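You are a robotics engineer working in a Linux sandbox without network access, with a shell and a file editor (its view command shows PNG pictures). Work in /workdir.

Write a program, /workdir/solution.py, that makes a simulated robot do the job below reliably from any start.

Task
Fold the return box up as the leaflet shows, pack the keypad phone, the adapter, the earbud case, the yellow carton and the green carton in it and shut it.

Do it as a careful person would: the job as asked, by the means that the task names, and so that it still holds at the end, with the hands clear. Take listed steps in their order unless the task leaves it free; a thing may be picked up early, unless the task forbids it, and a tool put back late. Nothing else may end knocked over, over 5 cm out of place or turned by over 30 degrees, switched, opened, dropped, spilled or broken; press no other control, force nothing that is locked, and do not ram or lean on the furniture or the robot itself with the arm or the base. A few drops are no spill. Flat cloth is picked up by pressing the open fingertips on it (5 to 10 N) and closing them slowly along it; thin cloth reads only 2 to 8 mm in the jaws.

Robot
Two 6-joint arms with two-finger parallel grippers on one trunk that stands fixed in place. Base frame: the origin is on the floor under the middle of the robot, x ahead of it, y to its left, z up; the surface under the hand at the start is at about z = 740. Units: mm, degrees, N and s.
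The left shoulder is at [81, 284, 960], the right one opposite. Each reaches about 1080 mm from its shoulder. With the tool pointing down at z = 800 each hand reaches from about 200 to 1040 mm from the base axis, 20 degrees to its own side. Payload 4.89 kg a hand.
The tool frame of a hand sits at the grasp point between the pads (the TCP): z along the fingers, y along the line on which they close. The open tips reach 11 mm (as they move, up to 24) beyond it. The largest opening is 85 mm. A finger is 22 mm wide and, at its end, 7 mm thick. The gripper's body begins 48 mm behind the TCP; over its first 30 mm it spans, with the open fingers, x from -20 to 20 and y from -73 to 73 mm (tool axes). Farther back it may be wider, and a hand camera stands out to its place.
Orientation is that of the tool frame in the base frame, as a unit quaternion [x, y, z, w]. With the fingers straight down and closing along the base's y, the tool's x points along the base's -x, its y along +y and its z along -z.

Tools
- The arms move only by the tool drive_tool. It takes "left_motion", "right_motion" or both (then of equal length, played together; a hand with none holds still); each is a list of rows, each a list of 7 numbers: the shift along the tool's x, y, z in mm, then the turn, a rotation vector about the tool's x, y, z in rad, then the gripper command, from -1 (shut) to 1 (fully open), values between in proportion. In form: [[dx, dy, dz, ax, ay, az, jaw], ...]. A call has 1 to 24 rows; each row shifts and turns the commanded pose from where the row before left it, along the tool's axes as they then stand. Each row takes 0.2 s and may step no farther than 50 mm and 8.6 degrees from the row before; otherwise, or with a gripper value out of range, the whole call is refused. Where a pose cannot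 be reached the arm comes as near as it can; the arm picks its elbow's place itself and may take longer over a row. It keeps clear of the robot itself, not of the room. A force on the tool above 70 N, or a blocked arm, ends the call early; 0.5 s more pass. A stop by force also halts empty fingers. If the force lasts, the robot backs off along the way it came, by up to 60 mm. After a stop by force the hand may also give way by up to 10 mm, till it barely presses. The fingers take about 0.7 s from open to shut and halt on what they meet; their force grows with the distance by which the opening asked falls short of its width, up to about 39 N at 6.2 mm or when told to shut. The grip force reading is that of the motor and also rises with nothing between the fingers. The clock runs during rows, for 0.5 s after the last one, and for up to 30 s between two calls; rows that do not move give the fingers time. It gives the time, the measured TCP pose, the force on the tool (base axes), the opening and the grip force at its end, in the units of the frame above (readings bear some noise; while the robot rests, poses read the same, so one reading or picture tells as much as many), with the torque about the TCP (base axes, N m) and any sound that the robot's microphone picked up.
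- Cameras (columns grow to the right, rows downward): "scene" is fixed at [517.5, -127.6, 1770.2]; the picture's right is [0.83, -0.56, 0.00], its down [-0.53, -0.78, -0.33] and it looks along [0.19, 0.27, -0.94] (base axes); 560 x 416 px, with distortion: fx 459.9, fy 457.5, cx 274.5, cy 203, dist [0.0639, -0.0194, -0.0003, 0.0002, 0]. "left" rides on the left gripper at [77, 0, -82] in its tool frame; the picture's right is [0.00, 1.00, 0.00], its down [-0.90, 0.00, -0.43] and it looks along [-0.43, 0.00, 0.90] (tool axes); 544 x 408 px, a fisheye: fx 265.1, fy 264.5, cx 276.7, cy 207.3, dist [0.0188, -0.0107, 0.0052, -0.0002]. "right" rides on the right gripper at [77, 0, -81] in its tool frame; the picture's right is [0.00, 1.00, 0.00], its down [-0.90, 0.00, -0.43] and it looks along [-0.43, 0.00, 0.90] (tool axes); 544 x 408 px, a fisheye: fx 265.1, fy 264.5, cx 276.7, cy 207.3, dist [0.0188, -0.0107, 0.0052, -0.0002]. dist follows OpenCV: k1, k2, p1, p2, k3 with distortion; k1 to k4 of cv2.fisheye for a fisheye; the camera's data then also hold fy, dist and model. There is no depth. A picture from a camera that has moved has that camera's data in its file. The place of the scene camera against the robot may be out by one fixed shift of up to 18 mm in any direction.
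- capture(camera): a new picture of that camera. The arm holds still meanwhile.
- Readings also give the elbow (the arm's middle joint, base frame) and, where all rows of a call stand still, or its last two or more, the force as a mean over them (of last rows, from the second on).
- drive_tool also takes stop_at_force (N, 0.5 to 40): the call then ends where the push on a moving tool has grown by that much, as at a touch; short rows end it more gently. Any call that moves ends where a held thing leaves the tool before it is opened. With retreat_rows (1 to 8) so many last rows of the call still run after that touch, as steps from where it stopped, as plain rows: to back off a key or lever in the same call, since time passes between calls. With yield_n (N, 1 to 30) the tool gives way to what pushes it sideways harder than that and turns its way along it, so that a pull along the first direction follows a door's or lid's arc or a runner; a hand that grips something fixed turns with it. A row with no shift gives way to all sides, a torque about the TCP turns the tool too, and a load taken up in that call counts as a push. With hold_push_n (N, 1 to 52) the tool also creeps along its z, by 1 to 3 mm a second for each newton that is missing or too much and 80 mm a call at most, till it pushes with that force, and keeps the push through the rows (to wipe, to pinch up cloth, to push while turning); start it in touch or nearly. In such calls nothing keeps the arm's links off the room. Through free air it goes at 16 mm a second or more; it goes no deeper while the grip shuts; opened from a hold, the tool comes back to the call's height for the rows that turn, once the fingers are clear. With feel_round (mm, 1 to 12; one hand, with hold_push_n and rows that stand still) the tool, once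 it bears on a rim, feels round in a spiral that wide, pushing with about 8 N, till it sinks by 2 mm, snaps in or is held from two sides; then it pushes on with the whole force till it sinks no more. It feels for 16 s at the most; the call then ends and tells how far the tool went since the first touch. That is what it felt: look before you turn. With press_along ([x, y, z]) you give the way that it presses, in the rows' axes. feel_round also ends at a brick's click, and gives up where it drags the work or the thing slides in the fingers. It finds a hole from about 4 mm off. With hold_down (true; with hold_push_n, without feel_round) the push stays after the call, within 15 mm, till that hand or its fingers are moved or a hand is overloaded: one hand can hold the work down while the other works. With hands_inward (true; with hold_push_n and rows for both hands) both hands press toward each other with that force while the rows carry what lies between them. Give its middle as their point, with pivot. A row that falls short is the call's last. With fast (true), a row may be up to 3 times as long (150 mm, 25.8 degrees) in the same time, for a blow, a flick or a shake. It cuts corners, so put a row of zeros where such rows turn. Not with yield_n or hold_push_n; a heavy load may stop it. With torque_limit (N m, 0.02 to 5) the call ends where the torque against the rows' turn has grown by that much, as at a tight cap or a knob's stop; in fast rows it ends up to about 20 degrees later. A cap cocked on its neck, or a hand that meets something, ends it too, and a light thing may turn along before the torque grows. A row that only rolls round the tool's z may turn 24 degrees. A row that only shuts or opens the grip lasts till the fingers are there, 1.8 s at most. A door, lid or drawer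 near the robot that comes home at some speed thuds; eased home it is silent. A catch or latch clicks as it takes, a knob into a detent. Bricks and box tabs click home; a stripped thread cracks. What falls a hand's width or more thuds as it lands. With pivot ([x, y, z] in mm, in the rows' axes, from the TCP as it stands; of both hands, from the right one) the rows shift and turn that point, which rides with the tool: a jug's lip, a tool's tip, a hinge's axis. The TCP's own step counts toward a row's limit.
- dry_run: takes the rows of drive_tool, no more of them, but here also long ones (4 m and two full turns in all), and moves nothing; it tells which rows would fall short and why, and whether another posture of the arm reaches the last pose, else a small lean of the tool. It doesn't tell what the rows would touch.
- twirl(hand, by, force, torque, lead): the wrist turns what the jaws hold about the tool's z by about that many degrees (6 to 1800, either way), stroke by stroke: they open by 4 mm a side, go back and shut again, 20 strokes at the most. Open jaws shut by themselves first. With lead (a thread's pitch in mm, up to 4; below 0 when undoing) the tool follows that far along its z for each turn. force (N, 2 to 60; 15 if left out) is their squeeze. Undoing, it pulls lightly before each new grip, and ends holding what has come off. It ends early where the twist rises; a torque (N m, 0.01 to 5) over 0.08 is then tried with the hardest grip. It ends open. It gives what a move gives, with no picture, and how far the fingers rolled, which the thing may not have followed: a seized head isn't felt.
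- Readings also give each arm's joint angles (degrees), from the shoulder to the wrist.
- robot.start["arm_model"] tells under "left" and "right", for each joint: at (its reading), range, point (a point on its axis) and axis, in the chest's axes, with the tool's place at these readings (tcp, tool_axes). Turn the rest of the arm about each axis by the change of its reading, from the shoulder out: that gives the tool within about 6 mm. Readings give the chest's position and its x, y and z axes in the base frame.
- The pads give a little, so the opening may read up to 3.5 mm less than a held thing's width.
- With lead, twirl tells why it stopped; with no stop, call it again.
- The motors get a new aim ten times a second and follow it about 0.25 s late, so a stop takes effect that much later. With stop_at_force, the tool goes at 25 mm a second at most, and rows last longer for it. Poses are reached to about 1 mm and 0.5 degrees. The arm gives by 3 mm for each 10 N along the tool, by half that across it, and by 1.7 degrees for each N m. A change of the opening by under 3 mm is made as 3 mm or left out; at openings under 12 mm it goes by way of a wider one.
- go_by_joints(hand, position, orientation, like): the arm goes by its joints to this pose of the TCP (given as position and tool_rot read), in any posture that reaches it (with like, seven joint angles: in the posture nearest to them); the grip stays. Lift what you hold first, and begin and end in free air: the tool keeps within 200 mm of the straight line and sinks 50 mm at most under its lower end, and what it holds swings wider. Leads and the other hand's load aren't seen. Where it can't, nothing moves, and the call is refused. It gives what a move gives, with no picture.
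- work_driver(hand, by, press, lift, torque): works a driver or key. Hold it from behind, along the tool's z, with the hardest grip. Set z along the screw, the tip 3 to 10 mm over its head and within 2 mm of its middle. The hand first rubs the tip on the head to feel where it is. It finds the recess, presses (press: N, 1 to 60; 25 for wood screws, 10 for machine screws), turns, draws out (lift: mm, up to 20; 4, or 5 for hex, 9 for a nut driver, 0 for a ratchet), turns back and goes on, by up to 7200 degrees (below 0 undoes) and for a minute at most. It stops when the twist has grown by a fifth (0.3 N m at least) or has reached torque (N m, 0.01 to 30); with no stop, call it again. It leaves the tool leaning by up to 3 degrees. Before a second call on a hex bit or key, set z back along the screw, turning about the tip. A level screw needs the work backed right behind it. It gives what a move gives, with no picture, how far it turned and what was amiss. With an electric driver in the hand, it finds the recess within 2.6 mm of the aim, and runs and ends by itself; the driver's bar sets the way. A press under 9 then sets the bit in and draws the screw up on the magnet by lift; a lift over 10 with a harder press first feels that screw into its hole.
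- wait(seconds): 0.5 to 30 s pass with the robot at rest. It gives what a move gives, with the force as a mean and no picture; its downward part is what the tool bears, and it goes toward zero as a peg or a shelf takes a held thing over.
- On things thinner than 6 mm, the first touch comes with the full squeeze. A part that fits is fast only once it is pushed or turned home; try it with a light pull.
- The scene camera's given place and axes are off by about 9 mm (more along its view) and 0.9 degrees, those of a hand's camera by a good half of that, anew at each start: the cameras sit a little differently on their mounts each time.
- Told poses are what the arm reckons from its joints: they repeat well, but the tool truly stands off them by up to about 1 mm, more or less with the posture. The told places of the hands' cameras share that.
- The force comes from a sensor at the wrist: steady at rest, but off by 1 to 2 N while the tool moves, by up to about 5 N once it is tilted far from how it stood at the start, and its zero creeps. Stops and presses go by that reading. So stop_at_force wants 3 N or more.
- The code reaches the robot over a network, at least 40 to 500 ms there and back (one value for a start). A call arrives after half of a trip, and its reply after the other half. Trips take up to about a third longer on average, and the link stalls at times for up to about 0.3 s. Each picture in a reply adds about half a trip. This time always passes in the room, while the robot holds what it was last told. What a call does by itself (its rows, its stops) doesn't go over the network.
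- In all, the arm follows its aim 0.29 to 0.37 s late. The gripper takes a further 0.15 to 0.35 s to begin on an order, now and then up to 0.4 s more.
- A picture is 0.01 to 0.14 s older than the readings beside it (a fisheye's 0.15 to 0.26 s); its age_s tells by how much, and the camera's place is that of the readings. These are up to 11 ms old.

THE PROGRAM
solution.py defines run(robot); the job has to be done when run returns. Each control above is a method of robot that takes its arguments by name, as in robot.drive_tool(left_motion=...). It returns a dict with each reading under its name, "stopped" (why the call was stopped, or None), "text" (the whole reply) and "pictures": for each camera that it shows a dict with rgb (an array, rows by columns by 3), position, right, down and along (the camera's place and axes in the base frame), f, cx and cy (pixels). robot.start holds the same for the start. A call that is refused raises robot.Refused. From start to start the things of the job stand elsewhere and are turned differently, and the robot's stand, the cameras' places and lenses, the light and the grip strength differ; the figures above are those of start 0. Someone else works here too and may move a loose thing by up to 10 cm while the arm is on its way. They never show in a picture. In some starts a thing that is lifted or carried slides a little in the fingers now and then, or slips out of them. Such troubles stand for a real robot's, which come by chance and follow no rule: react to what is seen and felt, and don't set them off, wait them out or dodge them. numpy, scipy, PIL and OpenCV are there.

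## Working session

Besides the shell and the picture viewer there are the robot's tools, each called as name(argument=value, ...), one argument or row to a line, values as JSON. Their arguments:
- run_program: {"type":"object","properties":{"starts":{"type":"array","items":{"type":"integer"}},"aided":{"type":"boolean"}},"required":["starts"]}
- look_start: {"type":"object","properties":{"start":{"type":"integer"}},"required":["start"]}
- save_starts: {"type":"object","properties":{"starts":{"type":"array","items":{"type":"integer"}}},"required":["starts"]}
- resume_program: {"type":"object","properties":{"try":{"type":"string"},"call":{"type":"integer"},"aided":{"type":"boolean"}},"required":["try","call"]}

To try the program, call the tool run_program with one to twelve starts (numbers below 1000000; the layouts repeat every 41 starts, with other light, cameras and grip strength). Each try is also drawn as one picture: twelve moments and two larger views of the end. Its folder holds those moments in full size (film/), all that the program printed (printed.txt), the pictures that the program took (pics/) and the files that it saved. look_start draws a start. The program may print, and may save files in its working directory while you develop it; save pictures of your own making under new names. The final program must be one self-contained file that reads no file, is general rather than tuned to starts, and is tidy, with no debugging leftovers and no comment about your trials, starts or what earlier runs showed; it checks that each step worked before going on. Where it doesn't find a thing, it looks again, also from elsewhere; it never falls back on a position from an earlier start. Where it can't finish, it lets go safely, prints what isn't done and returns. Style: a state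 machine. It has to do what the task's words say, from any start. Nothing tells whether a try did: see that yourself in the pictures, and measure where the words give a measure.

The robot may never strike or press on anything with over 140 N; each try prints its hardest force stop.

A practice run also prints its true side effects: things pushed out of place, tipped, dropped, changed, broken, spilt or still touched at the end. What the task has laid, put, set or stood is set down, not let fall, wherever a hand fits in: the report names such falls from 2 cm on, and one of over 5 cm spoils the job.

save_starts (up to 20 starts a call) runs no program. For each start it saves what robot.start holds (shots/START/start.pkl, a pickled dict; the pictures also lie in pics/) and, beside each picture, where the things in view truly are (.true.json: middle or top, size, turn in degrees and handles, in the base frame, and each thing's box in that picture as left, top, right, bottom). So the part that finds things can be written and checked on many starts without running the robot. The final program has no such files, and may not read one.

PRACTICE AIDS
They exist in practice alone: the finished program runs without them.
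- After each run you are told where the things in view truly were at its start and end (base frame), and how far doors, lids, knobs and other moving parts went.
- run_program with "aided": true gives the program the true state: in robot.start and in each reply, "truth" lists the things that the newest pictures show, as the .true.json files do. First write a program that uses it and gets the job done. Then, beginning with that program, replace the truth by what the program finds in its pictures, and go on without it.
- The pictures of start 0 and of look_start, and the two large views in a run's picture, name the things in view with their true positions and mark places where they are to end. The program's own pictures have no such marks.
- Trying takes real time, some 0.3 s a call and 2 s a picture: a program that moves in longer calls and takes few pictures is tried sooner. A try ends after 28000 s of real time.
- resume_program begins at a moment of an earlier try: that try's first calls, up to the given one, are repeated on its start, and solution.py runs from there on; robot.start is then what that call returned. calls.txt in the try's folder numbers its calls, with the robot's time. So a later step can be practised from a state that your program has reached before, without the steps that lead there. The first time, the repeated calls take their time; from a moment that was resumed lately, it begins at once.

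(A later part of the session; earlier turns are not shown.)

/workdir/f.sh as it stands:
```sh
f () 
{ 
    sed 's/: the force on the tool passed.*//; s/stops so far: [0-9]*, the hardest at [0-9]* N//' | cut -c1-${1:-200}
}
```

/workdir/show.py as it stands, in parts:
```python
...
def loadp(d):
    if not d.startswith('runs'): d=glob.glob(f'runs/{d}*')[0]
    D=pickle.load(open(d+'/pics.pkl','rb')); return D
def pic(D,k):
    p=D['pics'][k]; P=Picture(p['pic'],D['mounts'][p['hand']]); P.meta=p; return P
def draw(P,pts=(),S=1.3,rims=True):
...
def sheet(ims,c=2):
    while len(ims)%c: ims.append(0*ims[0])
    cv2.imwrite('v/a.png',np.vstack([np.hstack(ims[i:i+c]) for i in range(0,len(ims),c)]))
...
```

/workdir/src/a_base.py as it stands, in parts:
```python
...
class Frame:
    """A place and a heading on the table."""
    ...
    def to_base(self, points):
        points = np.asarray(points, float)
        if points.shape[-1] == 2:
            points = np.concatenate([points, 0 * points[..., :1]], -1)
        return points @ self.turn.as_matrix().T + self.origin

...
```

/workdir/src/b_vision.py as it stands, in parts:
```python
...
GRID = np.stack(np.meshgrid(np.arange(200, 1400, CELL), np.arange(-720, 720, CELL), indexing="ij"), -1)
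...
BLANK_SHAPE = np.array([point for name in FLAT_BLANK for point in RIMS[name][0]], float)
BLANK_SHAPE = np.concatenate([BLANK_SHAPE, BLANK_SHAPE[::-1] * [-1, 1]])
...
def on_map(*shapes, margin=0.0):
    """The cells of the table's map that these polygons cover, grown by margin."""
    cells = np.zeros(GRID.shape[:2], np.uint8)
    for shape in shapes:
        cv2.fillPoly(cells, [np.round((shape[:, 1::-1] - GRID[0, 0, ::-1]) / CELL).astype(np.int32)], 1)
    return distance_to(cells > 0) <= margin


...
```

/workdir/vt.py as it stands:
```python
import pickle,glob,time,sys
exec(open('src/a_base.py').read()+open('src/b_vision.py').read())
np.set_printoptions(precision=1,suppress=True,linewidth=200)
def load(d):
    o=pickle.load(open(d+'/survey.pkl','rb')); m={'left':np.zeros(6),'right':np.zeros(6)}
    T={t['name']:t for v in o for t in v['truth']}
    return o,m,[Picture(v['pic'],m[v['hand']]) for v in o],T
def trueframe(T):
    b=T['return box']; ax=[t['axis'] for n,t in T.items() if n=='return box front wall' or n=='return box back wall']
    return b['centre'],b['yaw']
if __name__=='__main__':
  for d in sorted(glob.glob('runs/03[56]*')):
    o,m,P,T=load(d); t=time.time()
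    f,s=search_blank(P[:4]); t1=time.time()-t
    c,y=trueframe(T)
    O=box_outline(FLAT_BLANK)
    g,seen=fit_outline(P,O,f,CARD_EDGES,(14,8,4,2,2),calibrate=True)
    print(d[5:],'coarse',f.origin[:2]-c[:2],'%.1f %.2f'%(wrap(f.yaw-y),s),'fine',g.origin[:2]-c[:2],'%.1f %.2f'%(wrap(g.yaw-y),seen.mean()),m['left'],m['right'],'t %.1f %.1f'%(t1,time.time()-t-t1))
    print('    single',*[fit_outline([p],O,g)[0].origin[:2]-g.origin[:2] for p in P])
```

```bash
cd /workdir; . ./f.sh; for s in 2 13 19 32 44; do echo "--- $s"; awk '/=== front_wall/{c++} c==1' runs/049_start$s/log.txt | grep -E "===|front_wall|seat|!!!|grip" | sed 's/roll_front_wall//; s/; the commanded pose.*one//' | f 170 | head -24; done
```

```text
--- 2
=== front_wall after call 198 [374] box [720.8 0.3 740.0 -89.7]
207 [394] lift_front_wall  r[141.7 -109.0 125.2] F[-0.4 0.5 -0.1] w0  FW=35
208 [396]   r[40.6 -177.0 92.2] F[-1.0 0.8 0.5] w14  
209 [397]   r[40.2 -162.2 29.6] F[-1.5 0.9 0.5] w14  
210 [400]   r[40.1 -62.7 64.0] F[-1.1 -3.7 5.4] w40  FW=94 IW=13 LFE=121 LS=81 RFE=121 WT=39
211 [401]   r[39.8 -62.7 55.2] F[-1.3 1.1 8.0] w46  FW=92 LFE=103 RFE=104 WT=50
212 [403]   r[40.0 -60.1 55.5] F[-0.7 -1.2 11.1] w40  IW=16 LFE=101 RFE=101 WT=62
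213 [405]   r[39.9 -57.1 53.3] F[0.4 2.2 9.2] w36  IW=22 LFE=99 LS=86 RFE=99 RS=86 WT=72
214 [406]   r[40.1 -54.6 50.0] F[-0.4 2.1 6.3] w31  FW=90 IW=19 LFE=94 LS=90 RFE=94 RS=90 WT=94
215 [408]   r[39.9 -52.4 50.8] F[-0.7 2.2 8.5] w28  IW=22 LFE=92 RFE=92 WT=98
216 [409]   r[39.9 -51.1 49.1] F[-0.6 2.5 9.1] w25  IW=35 LFE=90 RFE=90
217 [411]   r[39.9 -47.3 33.0] F[-0.3 0.9 7.8] w30  IW=49
218 [413]   r[39.8 -50.0 31.1] F[-1.3 2.5 4.0] w24  IW=60
219 [415]   r[39.9 -51.8 31.2] F[-1.2 3.3 3.5] w21  FW=88 IW=74 WT=88
220 [418]   r[39.9 -53.8 31.7] F[-0.8 2.8 5.6] w17  IW=91 WT=78
221 [420]   r[40.2 -57.0 28.7] F[0.2 0.2 1.0] w10 heard: click, click |  | stopped in row 3 (right hand): the held thing left the tool FW=90 IW=99 WT=82
!!! something slipped out of the fingers
--- 13
=== front_wall after call 353 [679] box [620.1 -0.6 740.0 -89.8]
362 [699] lift_front_wall  r[141.3 -109.1 124.8] F[0.4 0.3 -0.5] w0  FW=34
363 [701]   r[40.7 -176.4 91.4] F[-0.2 0.3 2.3] w14  
364 [703]   r[39.9 -162.8 30.2] F[-0.8 -0.3 2.4] w14  
365 [705]   r[40.2 -63.3 63.2] F[0.8 -4.7 7.7] w41  FW=93 IW=13 LFE=119 RFE=119 WT=38
366 [707]   r[40.1 -62.5 55.4] F[-1.3 0.9 10.6] w46  LFE=99 RFE=100 WT=50 box[-1.0 1.9]-0.1
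367 [709]   r[40.0 -59.8 52.8] F[-0.3 1.3 8.3] w40  FW=88 LFE=96 LS=85 RFE=96 RS=85 WT=76 box[-1.0 1.9]-0.1
368 [711]   r[40.0 -57.7 51.2] F[0.4 1.0 7.2] w36  IW=11 LFE=93 LS=89 RFE=93 RS=89 WT=90 box[-1.0 1.9]-0.1
369 [713]   r[40.1 -54.6 51.2] F[1.4 -0.1 8.3] w32  IW=13 LFE=90 RFE=90 WT=98 box[-1.0 1.9]-0.1
370 [714]   r[40.3 -53.0 50.7] F[0.5 2.0 8.2] w28  IW=25 box[-1.0 1.9]-0.1
371 [717]   r[40.0 -50.7 48.7] F[0.5 2.0 1.7] w26  | stopped in row 1 (right hand): the held thing left the tool IW=37 box[-1.0 1.9]-0.1
372 [719]   r[40.0 -50.8 48.4] F[0.7 4.3 2.9] w25  | stopped in row 1 (right hand): the held thing left the tool  box[-1.0 1.9]-0.1
!!! something slipped out of the fingers
--- 19
=== front_wall after call 149 [279] box [729.1 -1.1 740.0 -89.9]
158 [298] lift_front_wall  r[141.6 -109.5 124.2] F[-0.3 0.4 0.0] w0  FW=35
159 [300]   r[40.4 -177.2 92.2] F[-2.8 0.4 -0.3] w14  
160 [302]   r[40.3 -162.8 29.5] F[-2.9 0.4 -1.3] w14  
161 [304]   r[40.3 -63.1 63.6] F[-0.8 -3.8 4.2] w41  FW=93 IW=13 LFE=120 RFE=120 WT=38
162 [306]   r[40.3 -63.1 55.2] F[-2.2 0.2 6.1] w47  LFE=111 LS=81 RFE=112 WT=48
163 [307]   r[40.2 -60.7 55.4] F[-1.4 -1.4 10.9] w40  IW=17 LFE=102 RFE=101 WT=61
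164 [309]   r[40.3 -57.6 55.2] F[-2.1 -0.5 10.9] w36  IW=33 LS=83 WT=59
165 [310]   r[40.1 -55.2 54.8] F[0.8 -1.9 13.8] w33  FW=91 IW=53 LFE=98 RFE=98 WT=54
166 [312]   r[40.2 -52.4 50.1] F[-0.7 2.2 6.4] w28  IW=57 LFE=95 LS=87 RFE=95 RS=87 WT=70
167 [314]   r[40.3 -52.5 47.1] F[0.2 -0.9 5.0] w24  FW=87 LFE=90 RFE=90 WT=85
168 [316]   r[40.6 -47.8 31.0] F[-0.4 -0.9 6.5] w28  FW=90 IW=53 LS=90 RS=90 WT=97
169 [319]   r[40.3 -50.4 30.5] F[1.2 1.0 4.6] w24  FW=88 IW=62
170 [321]   r[40.4 -51.9 30.6] F[-0.8 1.6 3.9] w21  IW=76 WT=87
171 [323]   r[40.5 -54.1 30.8] F[-1.9 5.9 2.8] w17  IW=91 WT=77
172 [326]   r[40.4 -57.0 28.6] F[-0.4 2.8 0.1] w10 stopped in row 3 (right hand): the held thing left the tool FW=90 IW=101 WT=79
!!! something slipped out of the fingers
--- 32
=== front_wall after call 173 [301] box [728.9 -0.6 740.0 -89.8]
183 [321] lift_front_wall  r[140.8 -109.1 125.1] F[-0.9 0.3 -0.3] w0  FW=36 box[-2.2 -0.1]-1.2
184 [323]   r[39.9 -176.5 92.0] F[-0.1 -0.4 -1.9] w14   box[-2.2 -0.1]-1.2
185 [324]   r[40.2 -162.8 30.0] F[-0.5 -1.0 -1.6] w14   box[-2.2 -0.1]-1.2
186 [326]   r[40.0 -63.2 64.2] F[0.6 -5.0 3.2] w41  FW=94 IW=13 LFE=120 RFE=121 WT=39 box[-2.2 -0.1]-1.2
187 [328]   r[39.9 -62.9 55.2] F[0.6 -1.6 4.9] w46  LFE=114 RFE=117 WT=49 box[-2.2 -0.1]-1.2
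188 [329]   r[39.8 -60.6 56.3] F[-0.0 -3.2 9.5] w40  FW=92 IW=15 LFE=104 RFE=104 WT=61 box[-2.2 -0.1]-1.2
189 [331]   r[39.8 -57.6 56.3] F[1.1 -3.9 11.8] w36  IW=33 WT=58 box[-2.2 -0.1]-1.2
190 [332]   r[39.8 -54.3 59.3] F[-0.3 -3.0 2.8] w32 stopped in row 2 (right hand): the held thing left the tool IW=41 LFE=102 RFE=102 WT=56 box[-2.2 -0.1]-1.2
191 [333]   r[39.8 -55.0 56.8] F[0.4 -3.1 20.0] w32  IW=53 LS=84 RS=84 WT=51 box[-2.2 -0.1]-1.2
!!! the inner wall doesn't go down
--- 44
=== front_wall after call 173 [309] box [728.3 -0.1 740.0 -90.0]
182 [329] lift_front_wall  r[140.9 -109.1 123.6] F[-0.0 0.6 0.5] w0  FW=35
183 [331]   r[39.8 -177.0 91.8] F[-1.1 1.0 -1.1] w14  
184 [332]   r[40.6 -162.4 28.5] F[-2.3 0.6 -1.5] w14  
185 [335]   r[40.0 -62.7 62.4] F[-2.5 -3.4 3.0] w42  FW=94 IW=12 LFE=120 RFE=123 WT=40
186 [337]   r[40.1 -62.3 54.6] F[-1.7 0.6 6.4] w48  LFE=109 LS=80 RFE=113 WT=49
187 [339]   r[40.1 -59.9 52.2] F[-2.1 2.2 6.1] w40  FW=89 LFE=100 LS=85 RFE=98 RS=85 WT=74
188 [340]   r[39.8 -56.9 50.0] F[-1.7 1.6 4.2] w36  IW=10 LFE=90 LS=89 RFE=93 RS=89 WT=90
189 [342]   r[40.2 -54.7 50.9] F[-0.5 1.1 6.4] w32  IW=12 RFE=91 WT=98
190 [344]   r[40.0 -51.8 50.9] F[-2.9 3.5 8.7] w29  IW=21
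191 [345]   r[40.1 -50.3 49.1] F[0.4 3.4 9.2] w26  IW=34
192 [347]   r[40.0 -46.3 32.4] F[-0.4 -0.5 9.7] w29  IW=49
193 [348]   r[40.1 -48.7 29.9] F[-0.3 5.3 2.7] w25  IW=58
194 [350]   r[40.5 -49.6 29.9] F[-1.4 9.8 2.0] w24  IW=61
195 [353]   r[40.5 -51.7 30.4] F[-1.2 9.3 1.4] w20  IW=80 WT=84
196 [354]   r[40.6 -52.9 30.3] F[-0.8 11.5 1.3] w19  IW=86 WT=81
197 [356]   r[40.6 -53.3 30.3] F[-0.6 10.6 1.5] w18  IW=88 WT=79 box[-1.3 1.3]-1.0
198 [358] grip  r[40.6 -52.1 31.6] F[-0.9 1.4 3.1] w30  FW=87 IW=74 RFE=89 WT=81 box[-1.3 1.3]-1.0
199 [359]   r[40.4 -57.9 93.7] F[-0.7 0.2 -0.7] w30  FW=50 IW=48 LFE=87 RFE=87 WT=57 box[-1.3 1.3]-1.0
200 [360] seat_tabs  r[55.0 -52.0 92.9] F[-0.9 -0.6 -0.1] w0   box[-1.3 1.3]-1.0
201 [361] seat_tabs  r[55.2 -51.6 79.3] F[-0.4 -0.0 1.1] w0  WT=59 box[-1.3 1.3]-1.0
202 [363] seat_tabs  r[54.8 -51.4 68.6] F[-1.0 -0.8 2.2] w0 stopped in row IW=56 WT=67 box[-1.3 1.3]-1.0
203 [364] seat_tabs  r[55.0 -51.4 67.7] F[0.9 -1.4 15.4] w0   box[-1.3 1.3]-1.0
204 [365] seat_tabs  r[55.1 -52.0 93.2] F[-0.9 0.3 0.4] w0  IW=48 WT=57 box[-1.3 1.3]-1.0
```

```bash
cd /workdir; . ./f.sh; grep -n click runs/049_start19/log.txt | f 150; grep -n -i click runs/049_start19/calls.txt | head -3; sed -n '/^172 /,/^180 /p' runs/049_start19/log.txt | f 150; echo; awk '/=== flap/{c++} c==1' runs/049_start2/log.txt | f 150 | head -16; python show.py 049_start2 $(awk '/=== flap/{c++} c==1' runs/049_start2/log.txt | grep -o -E "right[0-9]+" | head -1 | sed 's/right//') 2
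```

```text
201:204 [379] lift  r[40.4 -62.3 104.8] F[-2.8 1.0 -1.7] w40 heard: click, click WT=81
172 [326] roll_front_wall  r[40.4 -57.0 28.6] F[-0.4 2.8 0.1] w10 stopped in row 3 (right hand): the held thing left the tool; the commanded pose is n
!!! something slipped out of the fingers
173 [327] lift  r[40.6 -57.7 104.5] F[-0.1 0.0 0.0] w9  
174 [328] withdraw  r[40.5 -57.9 185.1] F[-0.2 0.2 0.2] w9   box[-0.2 0.5]-1.0
175 [331] withdraw  r[378.5 -171.2 240.5] F[-0.8 0.8 0.2] w0   box[-0.2 0.5]-1.0
176 [332] lift  l[-54.3 7.5 84.9] F[1.1 0.5 -0.6] w0   box[-1.2 0.5]-1.0
177 [334] withdraw  l[-54.0 7.8 185.2] F[1.1 0.9 -0.1] w0   box[-1.2 0.5]-1.0
178 [336] withdraw  l[-382.1 -168.6 239.0] F[1.1 -0.1 -0.1] w0   box[-1.2 0.5]-1.0
=== front_wall after call 178 [336] box [730.5 -1.2 740.0 -90.0]
179 [340] watch_box  r[80.7 9.8 204.9] F[0.0 0.6 -0.5] w0   box[-1.2 0.5]-1.0
180 [340] look   box[-1.2 0.5]-1.0

=== flap after call 268 [507] box [724.5 -0.6 740.0 -90.2]
270 [510] lift  l[-53.6 9.8 85.0] F[0.7 -1.6 -1.1] w0  
271 [512] hold_for  r[80.7 54.3 223.2] F[-0.6 0.9 0.2] w0  
272 [513] bear_on  l[-21.1 160.2 115.2] F[0.8 -1.1 -0.6] w0  
273 [515] bear_on  l[-21.2 160.3 49.1] F[1.8 -1.7 -0.4] w0  
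274 [517] bear_on  l[-21.5 160.4 26.5] F[0.5 -0.6 1.4] w0  | stopped in row 
275 [519] hold_down  l[-21.8 160.2 24.9] F[-2.9 -14.0 39.9] w0  
276 [521] watch_box  r[79.8 53.3 223.6] F[-0.3 0.9 0.4] w0  
278 [521] look right30 
279 [525] catch_edge  r[78.3 259.5 96.1] F[-1.0 1.2 0.4] w0  
280 [526] catch_edge  r[77.8 259.5 49.5] F[-1.4 -0.3 3.0] w0  
281 [527] catch_edge  r[77.3 259.5 48.5] F[-1.0 1.5 0.2] w0  | stopped in row 
!!! something lies beside the blank's edge
282 [528] lift  r[78.2 260.4 104.9] F[-0.8 1.3 0.7] w0  
283 [530] withdraw  r[78.6 126.3 184.9] F[-1.1 1.8 -0.4] w0  
284 [533] withdraw  r[379.9 -163.1 240.4] F[0.1 0.8 0.1] w0  Traceback (most recent call last):
  File "/workdir/show.py", line 25, in <module>
    D=loadp(sys.argv[1]); sheet([draw(pic(D,int(k))) for k in sys.argv[2:]])
                                      ~~~^^^^^^^^^^
  File "/workdir/show.py", line 8, in pic
    p=D['pics'][k]; P=Picture(p['pic'],D['mounts'][p['hand']]); P.meta=p; return P
      ~~~~~~~~~^^^
IndexError: list index out of range
```

View /workdir/v/a.png

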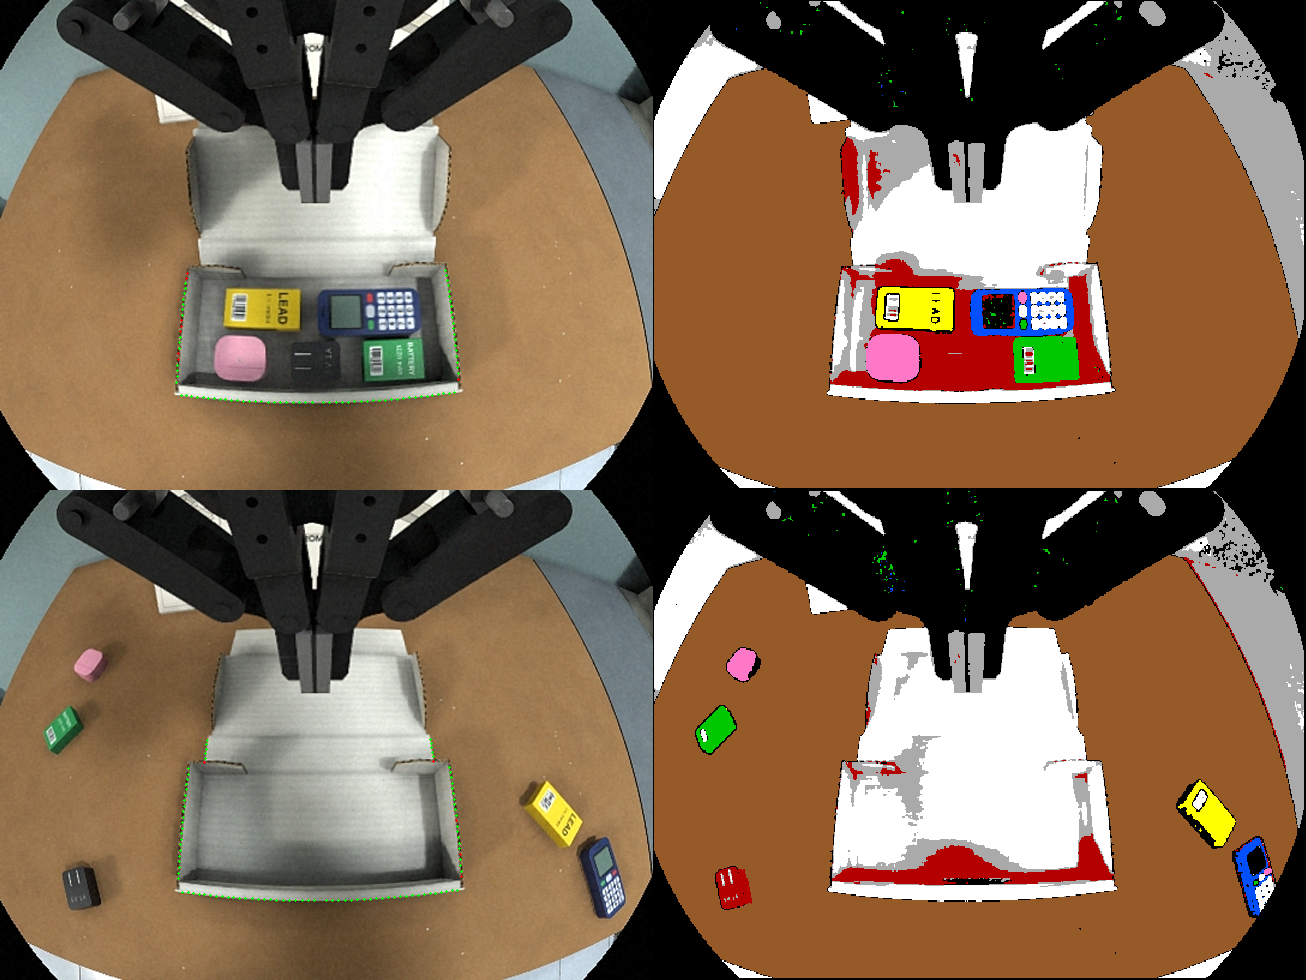

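```bash
cd /workdir; sed -i "s|d=glob.glob(f'runs/{d}\*')\[0\]|d=sorted(glob.glob(f'runs/{d}*'),key=len)[0]|" show.py; ls runs/049_start2/film; python - <<'E'
from show import *
D=loadp('049_start2'); a=draw(pic(D,30),S=1.1)
b=cv2.imread(sorted(glob.glob('runs/049_start2/film/*'))[-3]); b=cv2.resize(b,(a.shape[1],a.shape[0]))
sheet([np.ascontiguousarray(a),b])
E
```

```text
00_0s.png
01_23s.png
02_61s.png
03_87s.png
04_114s.png
05_166s.png
06_211s.png
07_295s.png
08_370s.png
09_463s.png
10_634s.png
11_693s.png
pins 48.3 bare 0.00 seen 0.57 [-0.21  0.08] -0.059631299162887785
```

View /workdir/v/a.png

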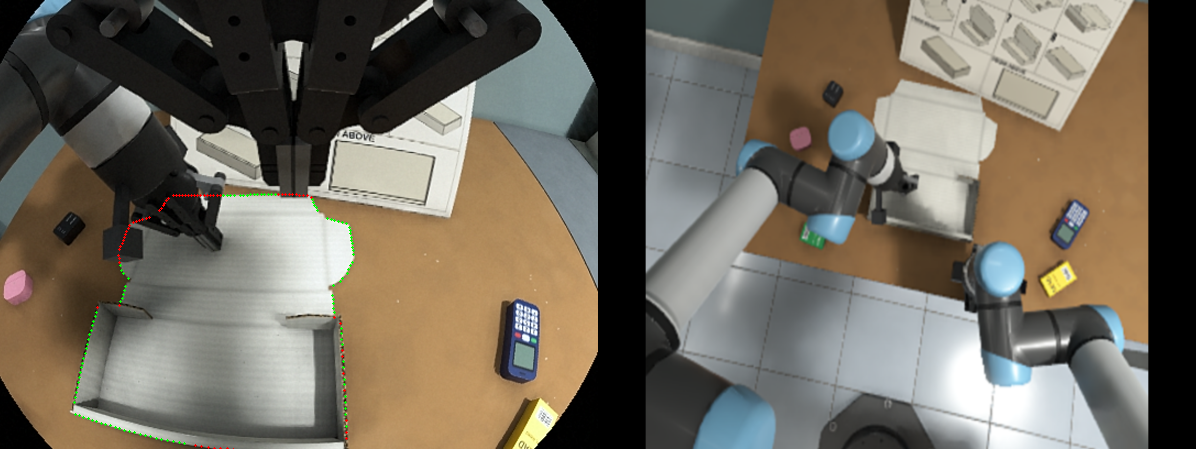

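```bash
cd /workdir; for d in runs/*; do [ -f $d/pics.pkl ] && echo -n "${d#runs/} "; done; echo; cat tab.py | head -30; cat vt4.py | head -40; ls shots | wc -l
```

```text
037_start0 038_start0 039_start0 040_start0 041_start0 042_start0 043_start0 044_start0 045_start0 046_start0 047_start0 048_start1 048_start3 049_start13 049_start19 049_start2 049_start23 049_start30 049_start32 049_start44 049_start5 
import json,glob,os
for s in sorted(int(x) for x in os.listdir('shots')):
    T={}
    for c in ['scene','left','right']:
        for t in json.load(open(f'shots/{s}/pics/000_{c}.true.json'))['things']: T[t['name']]=t
    b=T.get('return box')
    line=f"{s:3d} box {b['centre'][:2]} {b['size']} y{b['yaw']:.0f} in {T['return box inside']['size'] if 'return box inside' in T else None}"
    for n in ['keypad phone','adapter','earbud case','yellow carton','green carton']:
        t=T.get(n)
        line+=f" | {n[:3]} "+(f"{t['centre'][0]:.0f},{t['centre'][1]:.0f} {[int(v) for v in t['size']]} {t['yaw']:.0f}" if t else 'None')
    print(line)
    names=set(T)
    globals().setdefault('al',set()).update(names)
print(al)
from vt import *
O=box_outline(FLAT_BLANK); ims=[]
def kindimg(p):
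    k=p.kinds; im=np.zeros(p.rgb.shape,np.uint8)+60
    for n,c in (('table',(0,70,140)),('card',(160,160,160)),('white',(255,255,255)),('green',(0,200,0)),('yellow',(0,255,255)),('pink',(200,100,255)),('blue',(255,0,0)),('black',(0,0,0))): im[k[n]>0]=c
    return im
if __name__=='__main__':
  for d,k in (('runs/035_start0',2),('runs/036_start19',2),('runs/036_start6',2)):
    o,m,P,T=load(d); p=P[k]
    ims.append(np.vstack([p.rgb.astype(np.uint8)[::-1,::-1,::-1],kindimg(p)[::-1,::-1]]))
  cv2.imwrite('v/a.png',np.hstack(ims))
47
```

```bash
cd /workdir; cat vt.py | head -30; ls -d runs/035* runs/036* | tr '\n' ' '; ls runs/036_start19; cat > vm.py <<'E'
from show import *
import os
def ctxs(d): return sorted(glob.glob(d+'/ctx_*.pkl'),key=lambda f:int(f.split('_')[-1][:-4]))
ims=[]
for d in sorted(glob.glob('runs/04[89]*')):
    c=pickle.load(open(ctxs(d)[1],'rb')); T=np.unpackbits(c['table'])[:GRID[...,0].size].reshape(GRID.shape[:2])>0
    X=GRID[:,0,0]; Y=GRID[0,:,1]
    near=X[T[:,abs(Y)<100].mean(1).astype(float).__gt__(.5).argmax()]
    far=[X[(X>near+100)&~T[:,np.argmin(abs(Y-y))]][0] for y in range(-240,241,80)]
    print(d,near,far,c['goal'][0])
    im=cv2.cvtColor(np.uint8(T*160),cv2.COLOR_GRAY2BGR); im[on_map(Frame(*c['box']).to_base(BLANK_SHAPE))]=(255,255,255)
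    ims.append(np.ascontiguousarray(im[40:260][::-1,::-1]))
sheet(ims,4)
E
python vm.py
```

```text
import pickle,glob,time,sys
exec(open('src/a_base.py').read()+open('src/b_vision.py').read())
np.set_printoptions(precision=1,suppress=True,linewidth=200)
def load(d):
    o=pickle.load(open(d+'/survey.pkl','rb')); m={'left':np.zeros(6),'right':np.zeros(6)}
    T={t['name']:t for v in o for t in v['truth']}
    return o,m,[Picture(v['pic'],m[v['hand']]) for v in o],T
def trueframe(T):
    b=T['return box']; ax=[t['axis'] for n,t in T.items() if n=='return box front wall' or n=='return box back wall']
    return b['centre'],b['yaw']
if __name__=='__main__':
  for d in sorted(glob.glob('runs/03[56]*')):
    o,m,P,T=load(d); t=time.time()
    f,s=search_blank(P[:4]); t1=time.time()-t
    c,y=trueframe(T)
    O=box_outline(FLAT_BLANK)
    g,seen=fit_outline(P,O,f,CARD_EDGES,(14,8,4,2,2),calibrate=True)
    print(d[5:],'coarse',f.origin[:2]-c[:2],'%.1f %.2f'%(wrap(f.yaw-y),s),'fine',g.origin[:2]-c[:2],'%.1f %.2f'%(wrap(g.yaw-y),seen.mean()),m['left'],m['right'],'t %.1f %.1f'%(t1,time.time()-t-t1))
    print('    single',*[fit_outline([p],O,g)[0].origin[:2]-g.origin[:2] for p in P])
runs/035_start0 runs/036_start13 runs/036_start19 runs/036_start2 runs/036_start23 runs/036_start30 runs/036_start32 runs/036_start5 runs/036_start6 calls.txt
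film
film.png
pics
printed.txt
solution.py
survey.pkl
runs/048_start1 452.0 [np.float64(1144.0), np.float64(944.0), np.float64(936.0), np.float64(936.0), np.float64(936.0), np.float64(936.0), np.float64(960.0)] 617.0
runs/048_start3 600.0 [np.float64(1056.0), np.float64(1060.0), np.float64(1064.0), np.float64(1064.0), np.float64(1292.0), np.float64(1288.0), np.float64(1288.0)] 725.0
runs/049_start13 452.0 [np.float64(940.0), np.float64(928.0), np.float64(924.0), np.float64(924.0), np.float64(924.0), np.float64(936.0), np.float64(1144.0)] 617.0
runs/049_start19 600.0 [np.float64(1056.0), np.float64(1056.0), np.float64(1056.0), np.float64(1056.0), np.float64(1292.0), np.float64(1292.0), np.float64(1288.0)] 725.0
runs/049_start2 552.0 [np.float64(928.0), np.float64(936.0), np.float64(944.0), np.float64(952.0), np.float64(960.0), np.float64(1240.0), np.float64(1240.0)] 717.0
runs/049_start23 600.0 [np.float64(1288.0), np.float64(1288.0), np.float64(1288.0), np.float64(1024.0), np.float64(1036.0), np.float64(1048.0), np.float64(1060.0)] 725.0
runs/049_start30 452.0 [np.float64(992.0), np.float64(928.0), np.float64(932.0), np.float64(936.0), np.float64(936.0), np.float64(948.0), np.float64(1148.0)] 617.0
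runs/049_start32 600.0 [np.float64(1060.0), np.float64(1060.0), np.float64(1060.0), np.float64(1060.0), np.float64(1064.0), np.float64(1288.0), np.float64(1284.0)] 725.0
runs/049_start44 600.0 [np.float64(1056.0), np.float64(1056.0), np.float64(1060.0), np.float64(1068.0), np.float64(1292.0), np.float64(1292.0), np.float64(1284.0)] 725.0
runs/049_start5 552.0 [np.float64(1024.0), np.float64(1024.0), np.float64(1028.0), np.float64(1028.0), np.float64(1028.0), np.float64(1240.0), np.float64(1236.0)] 717.0
```

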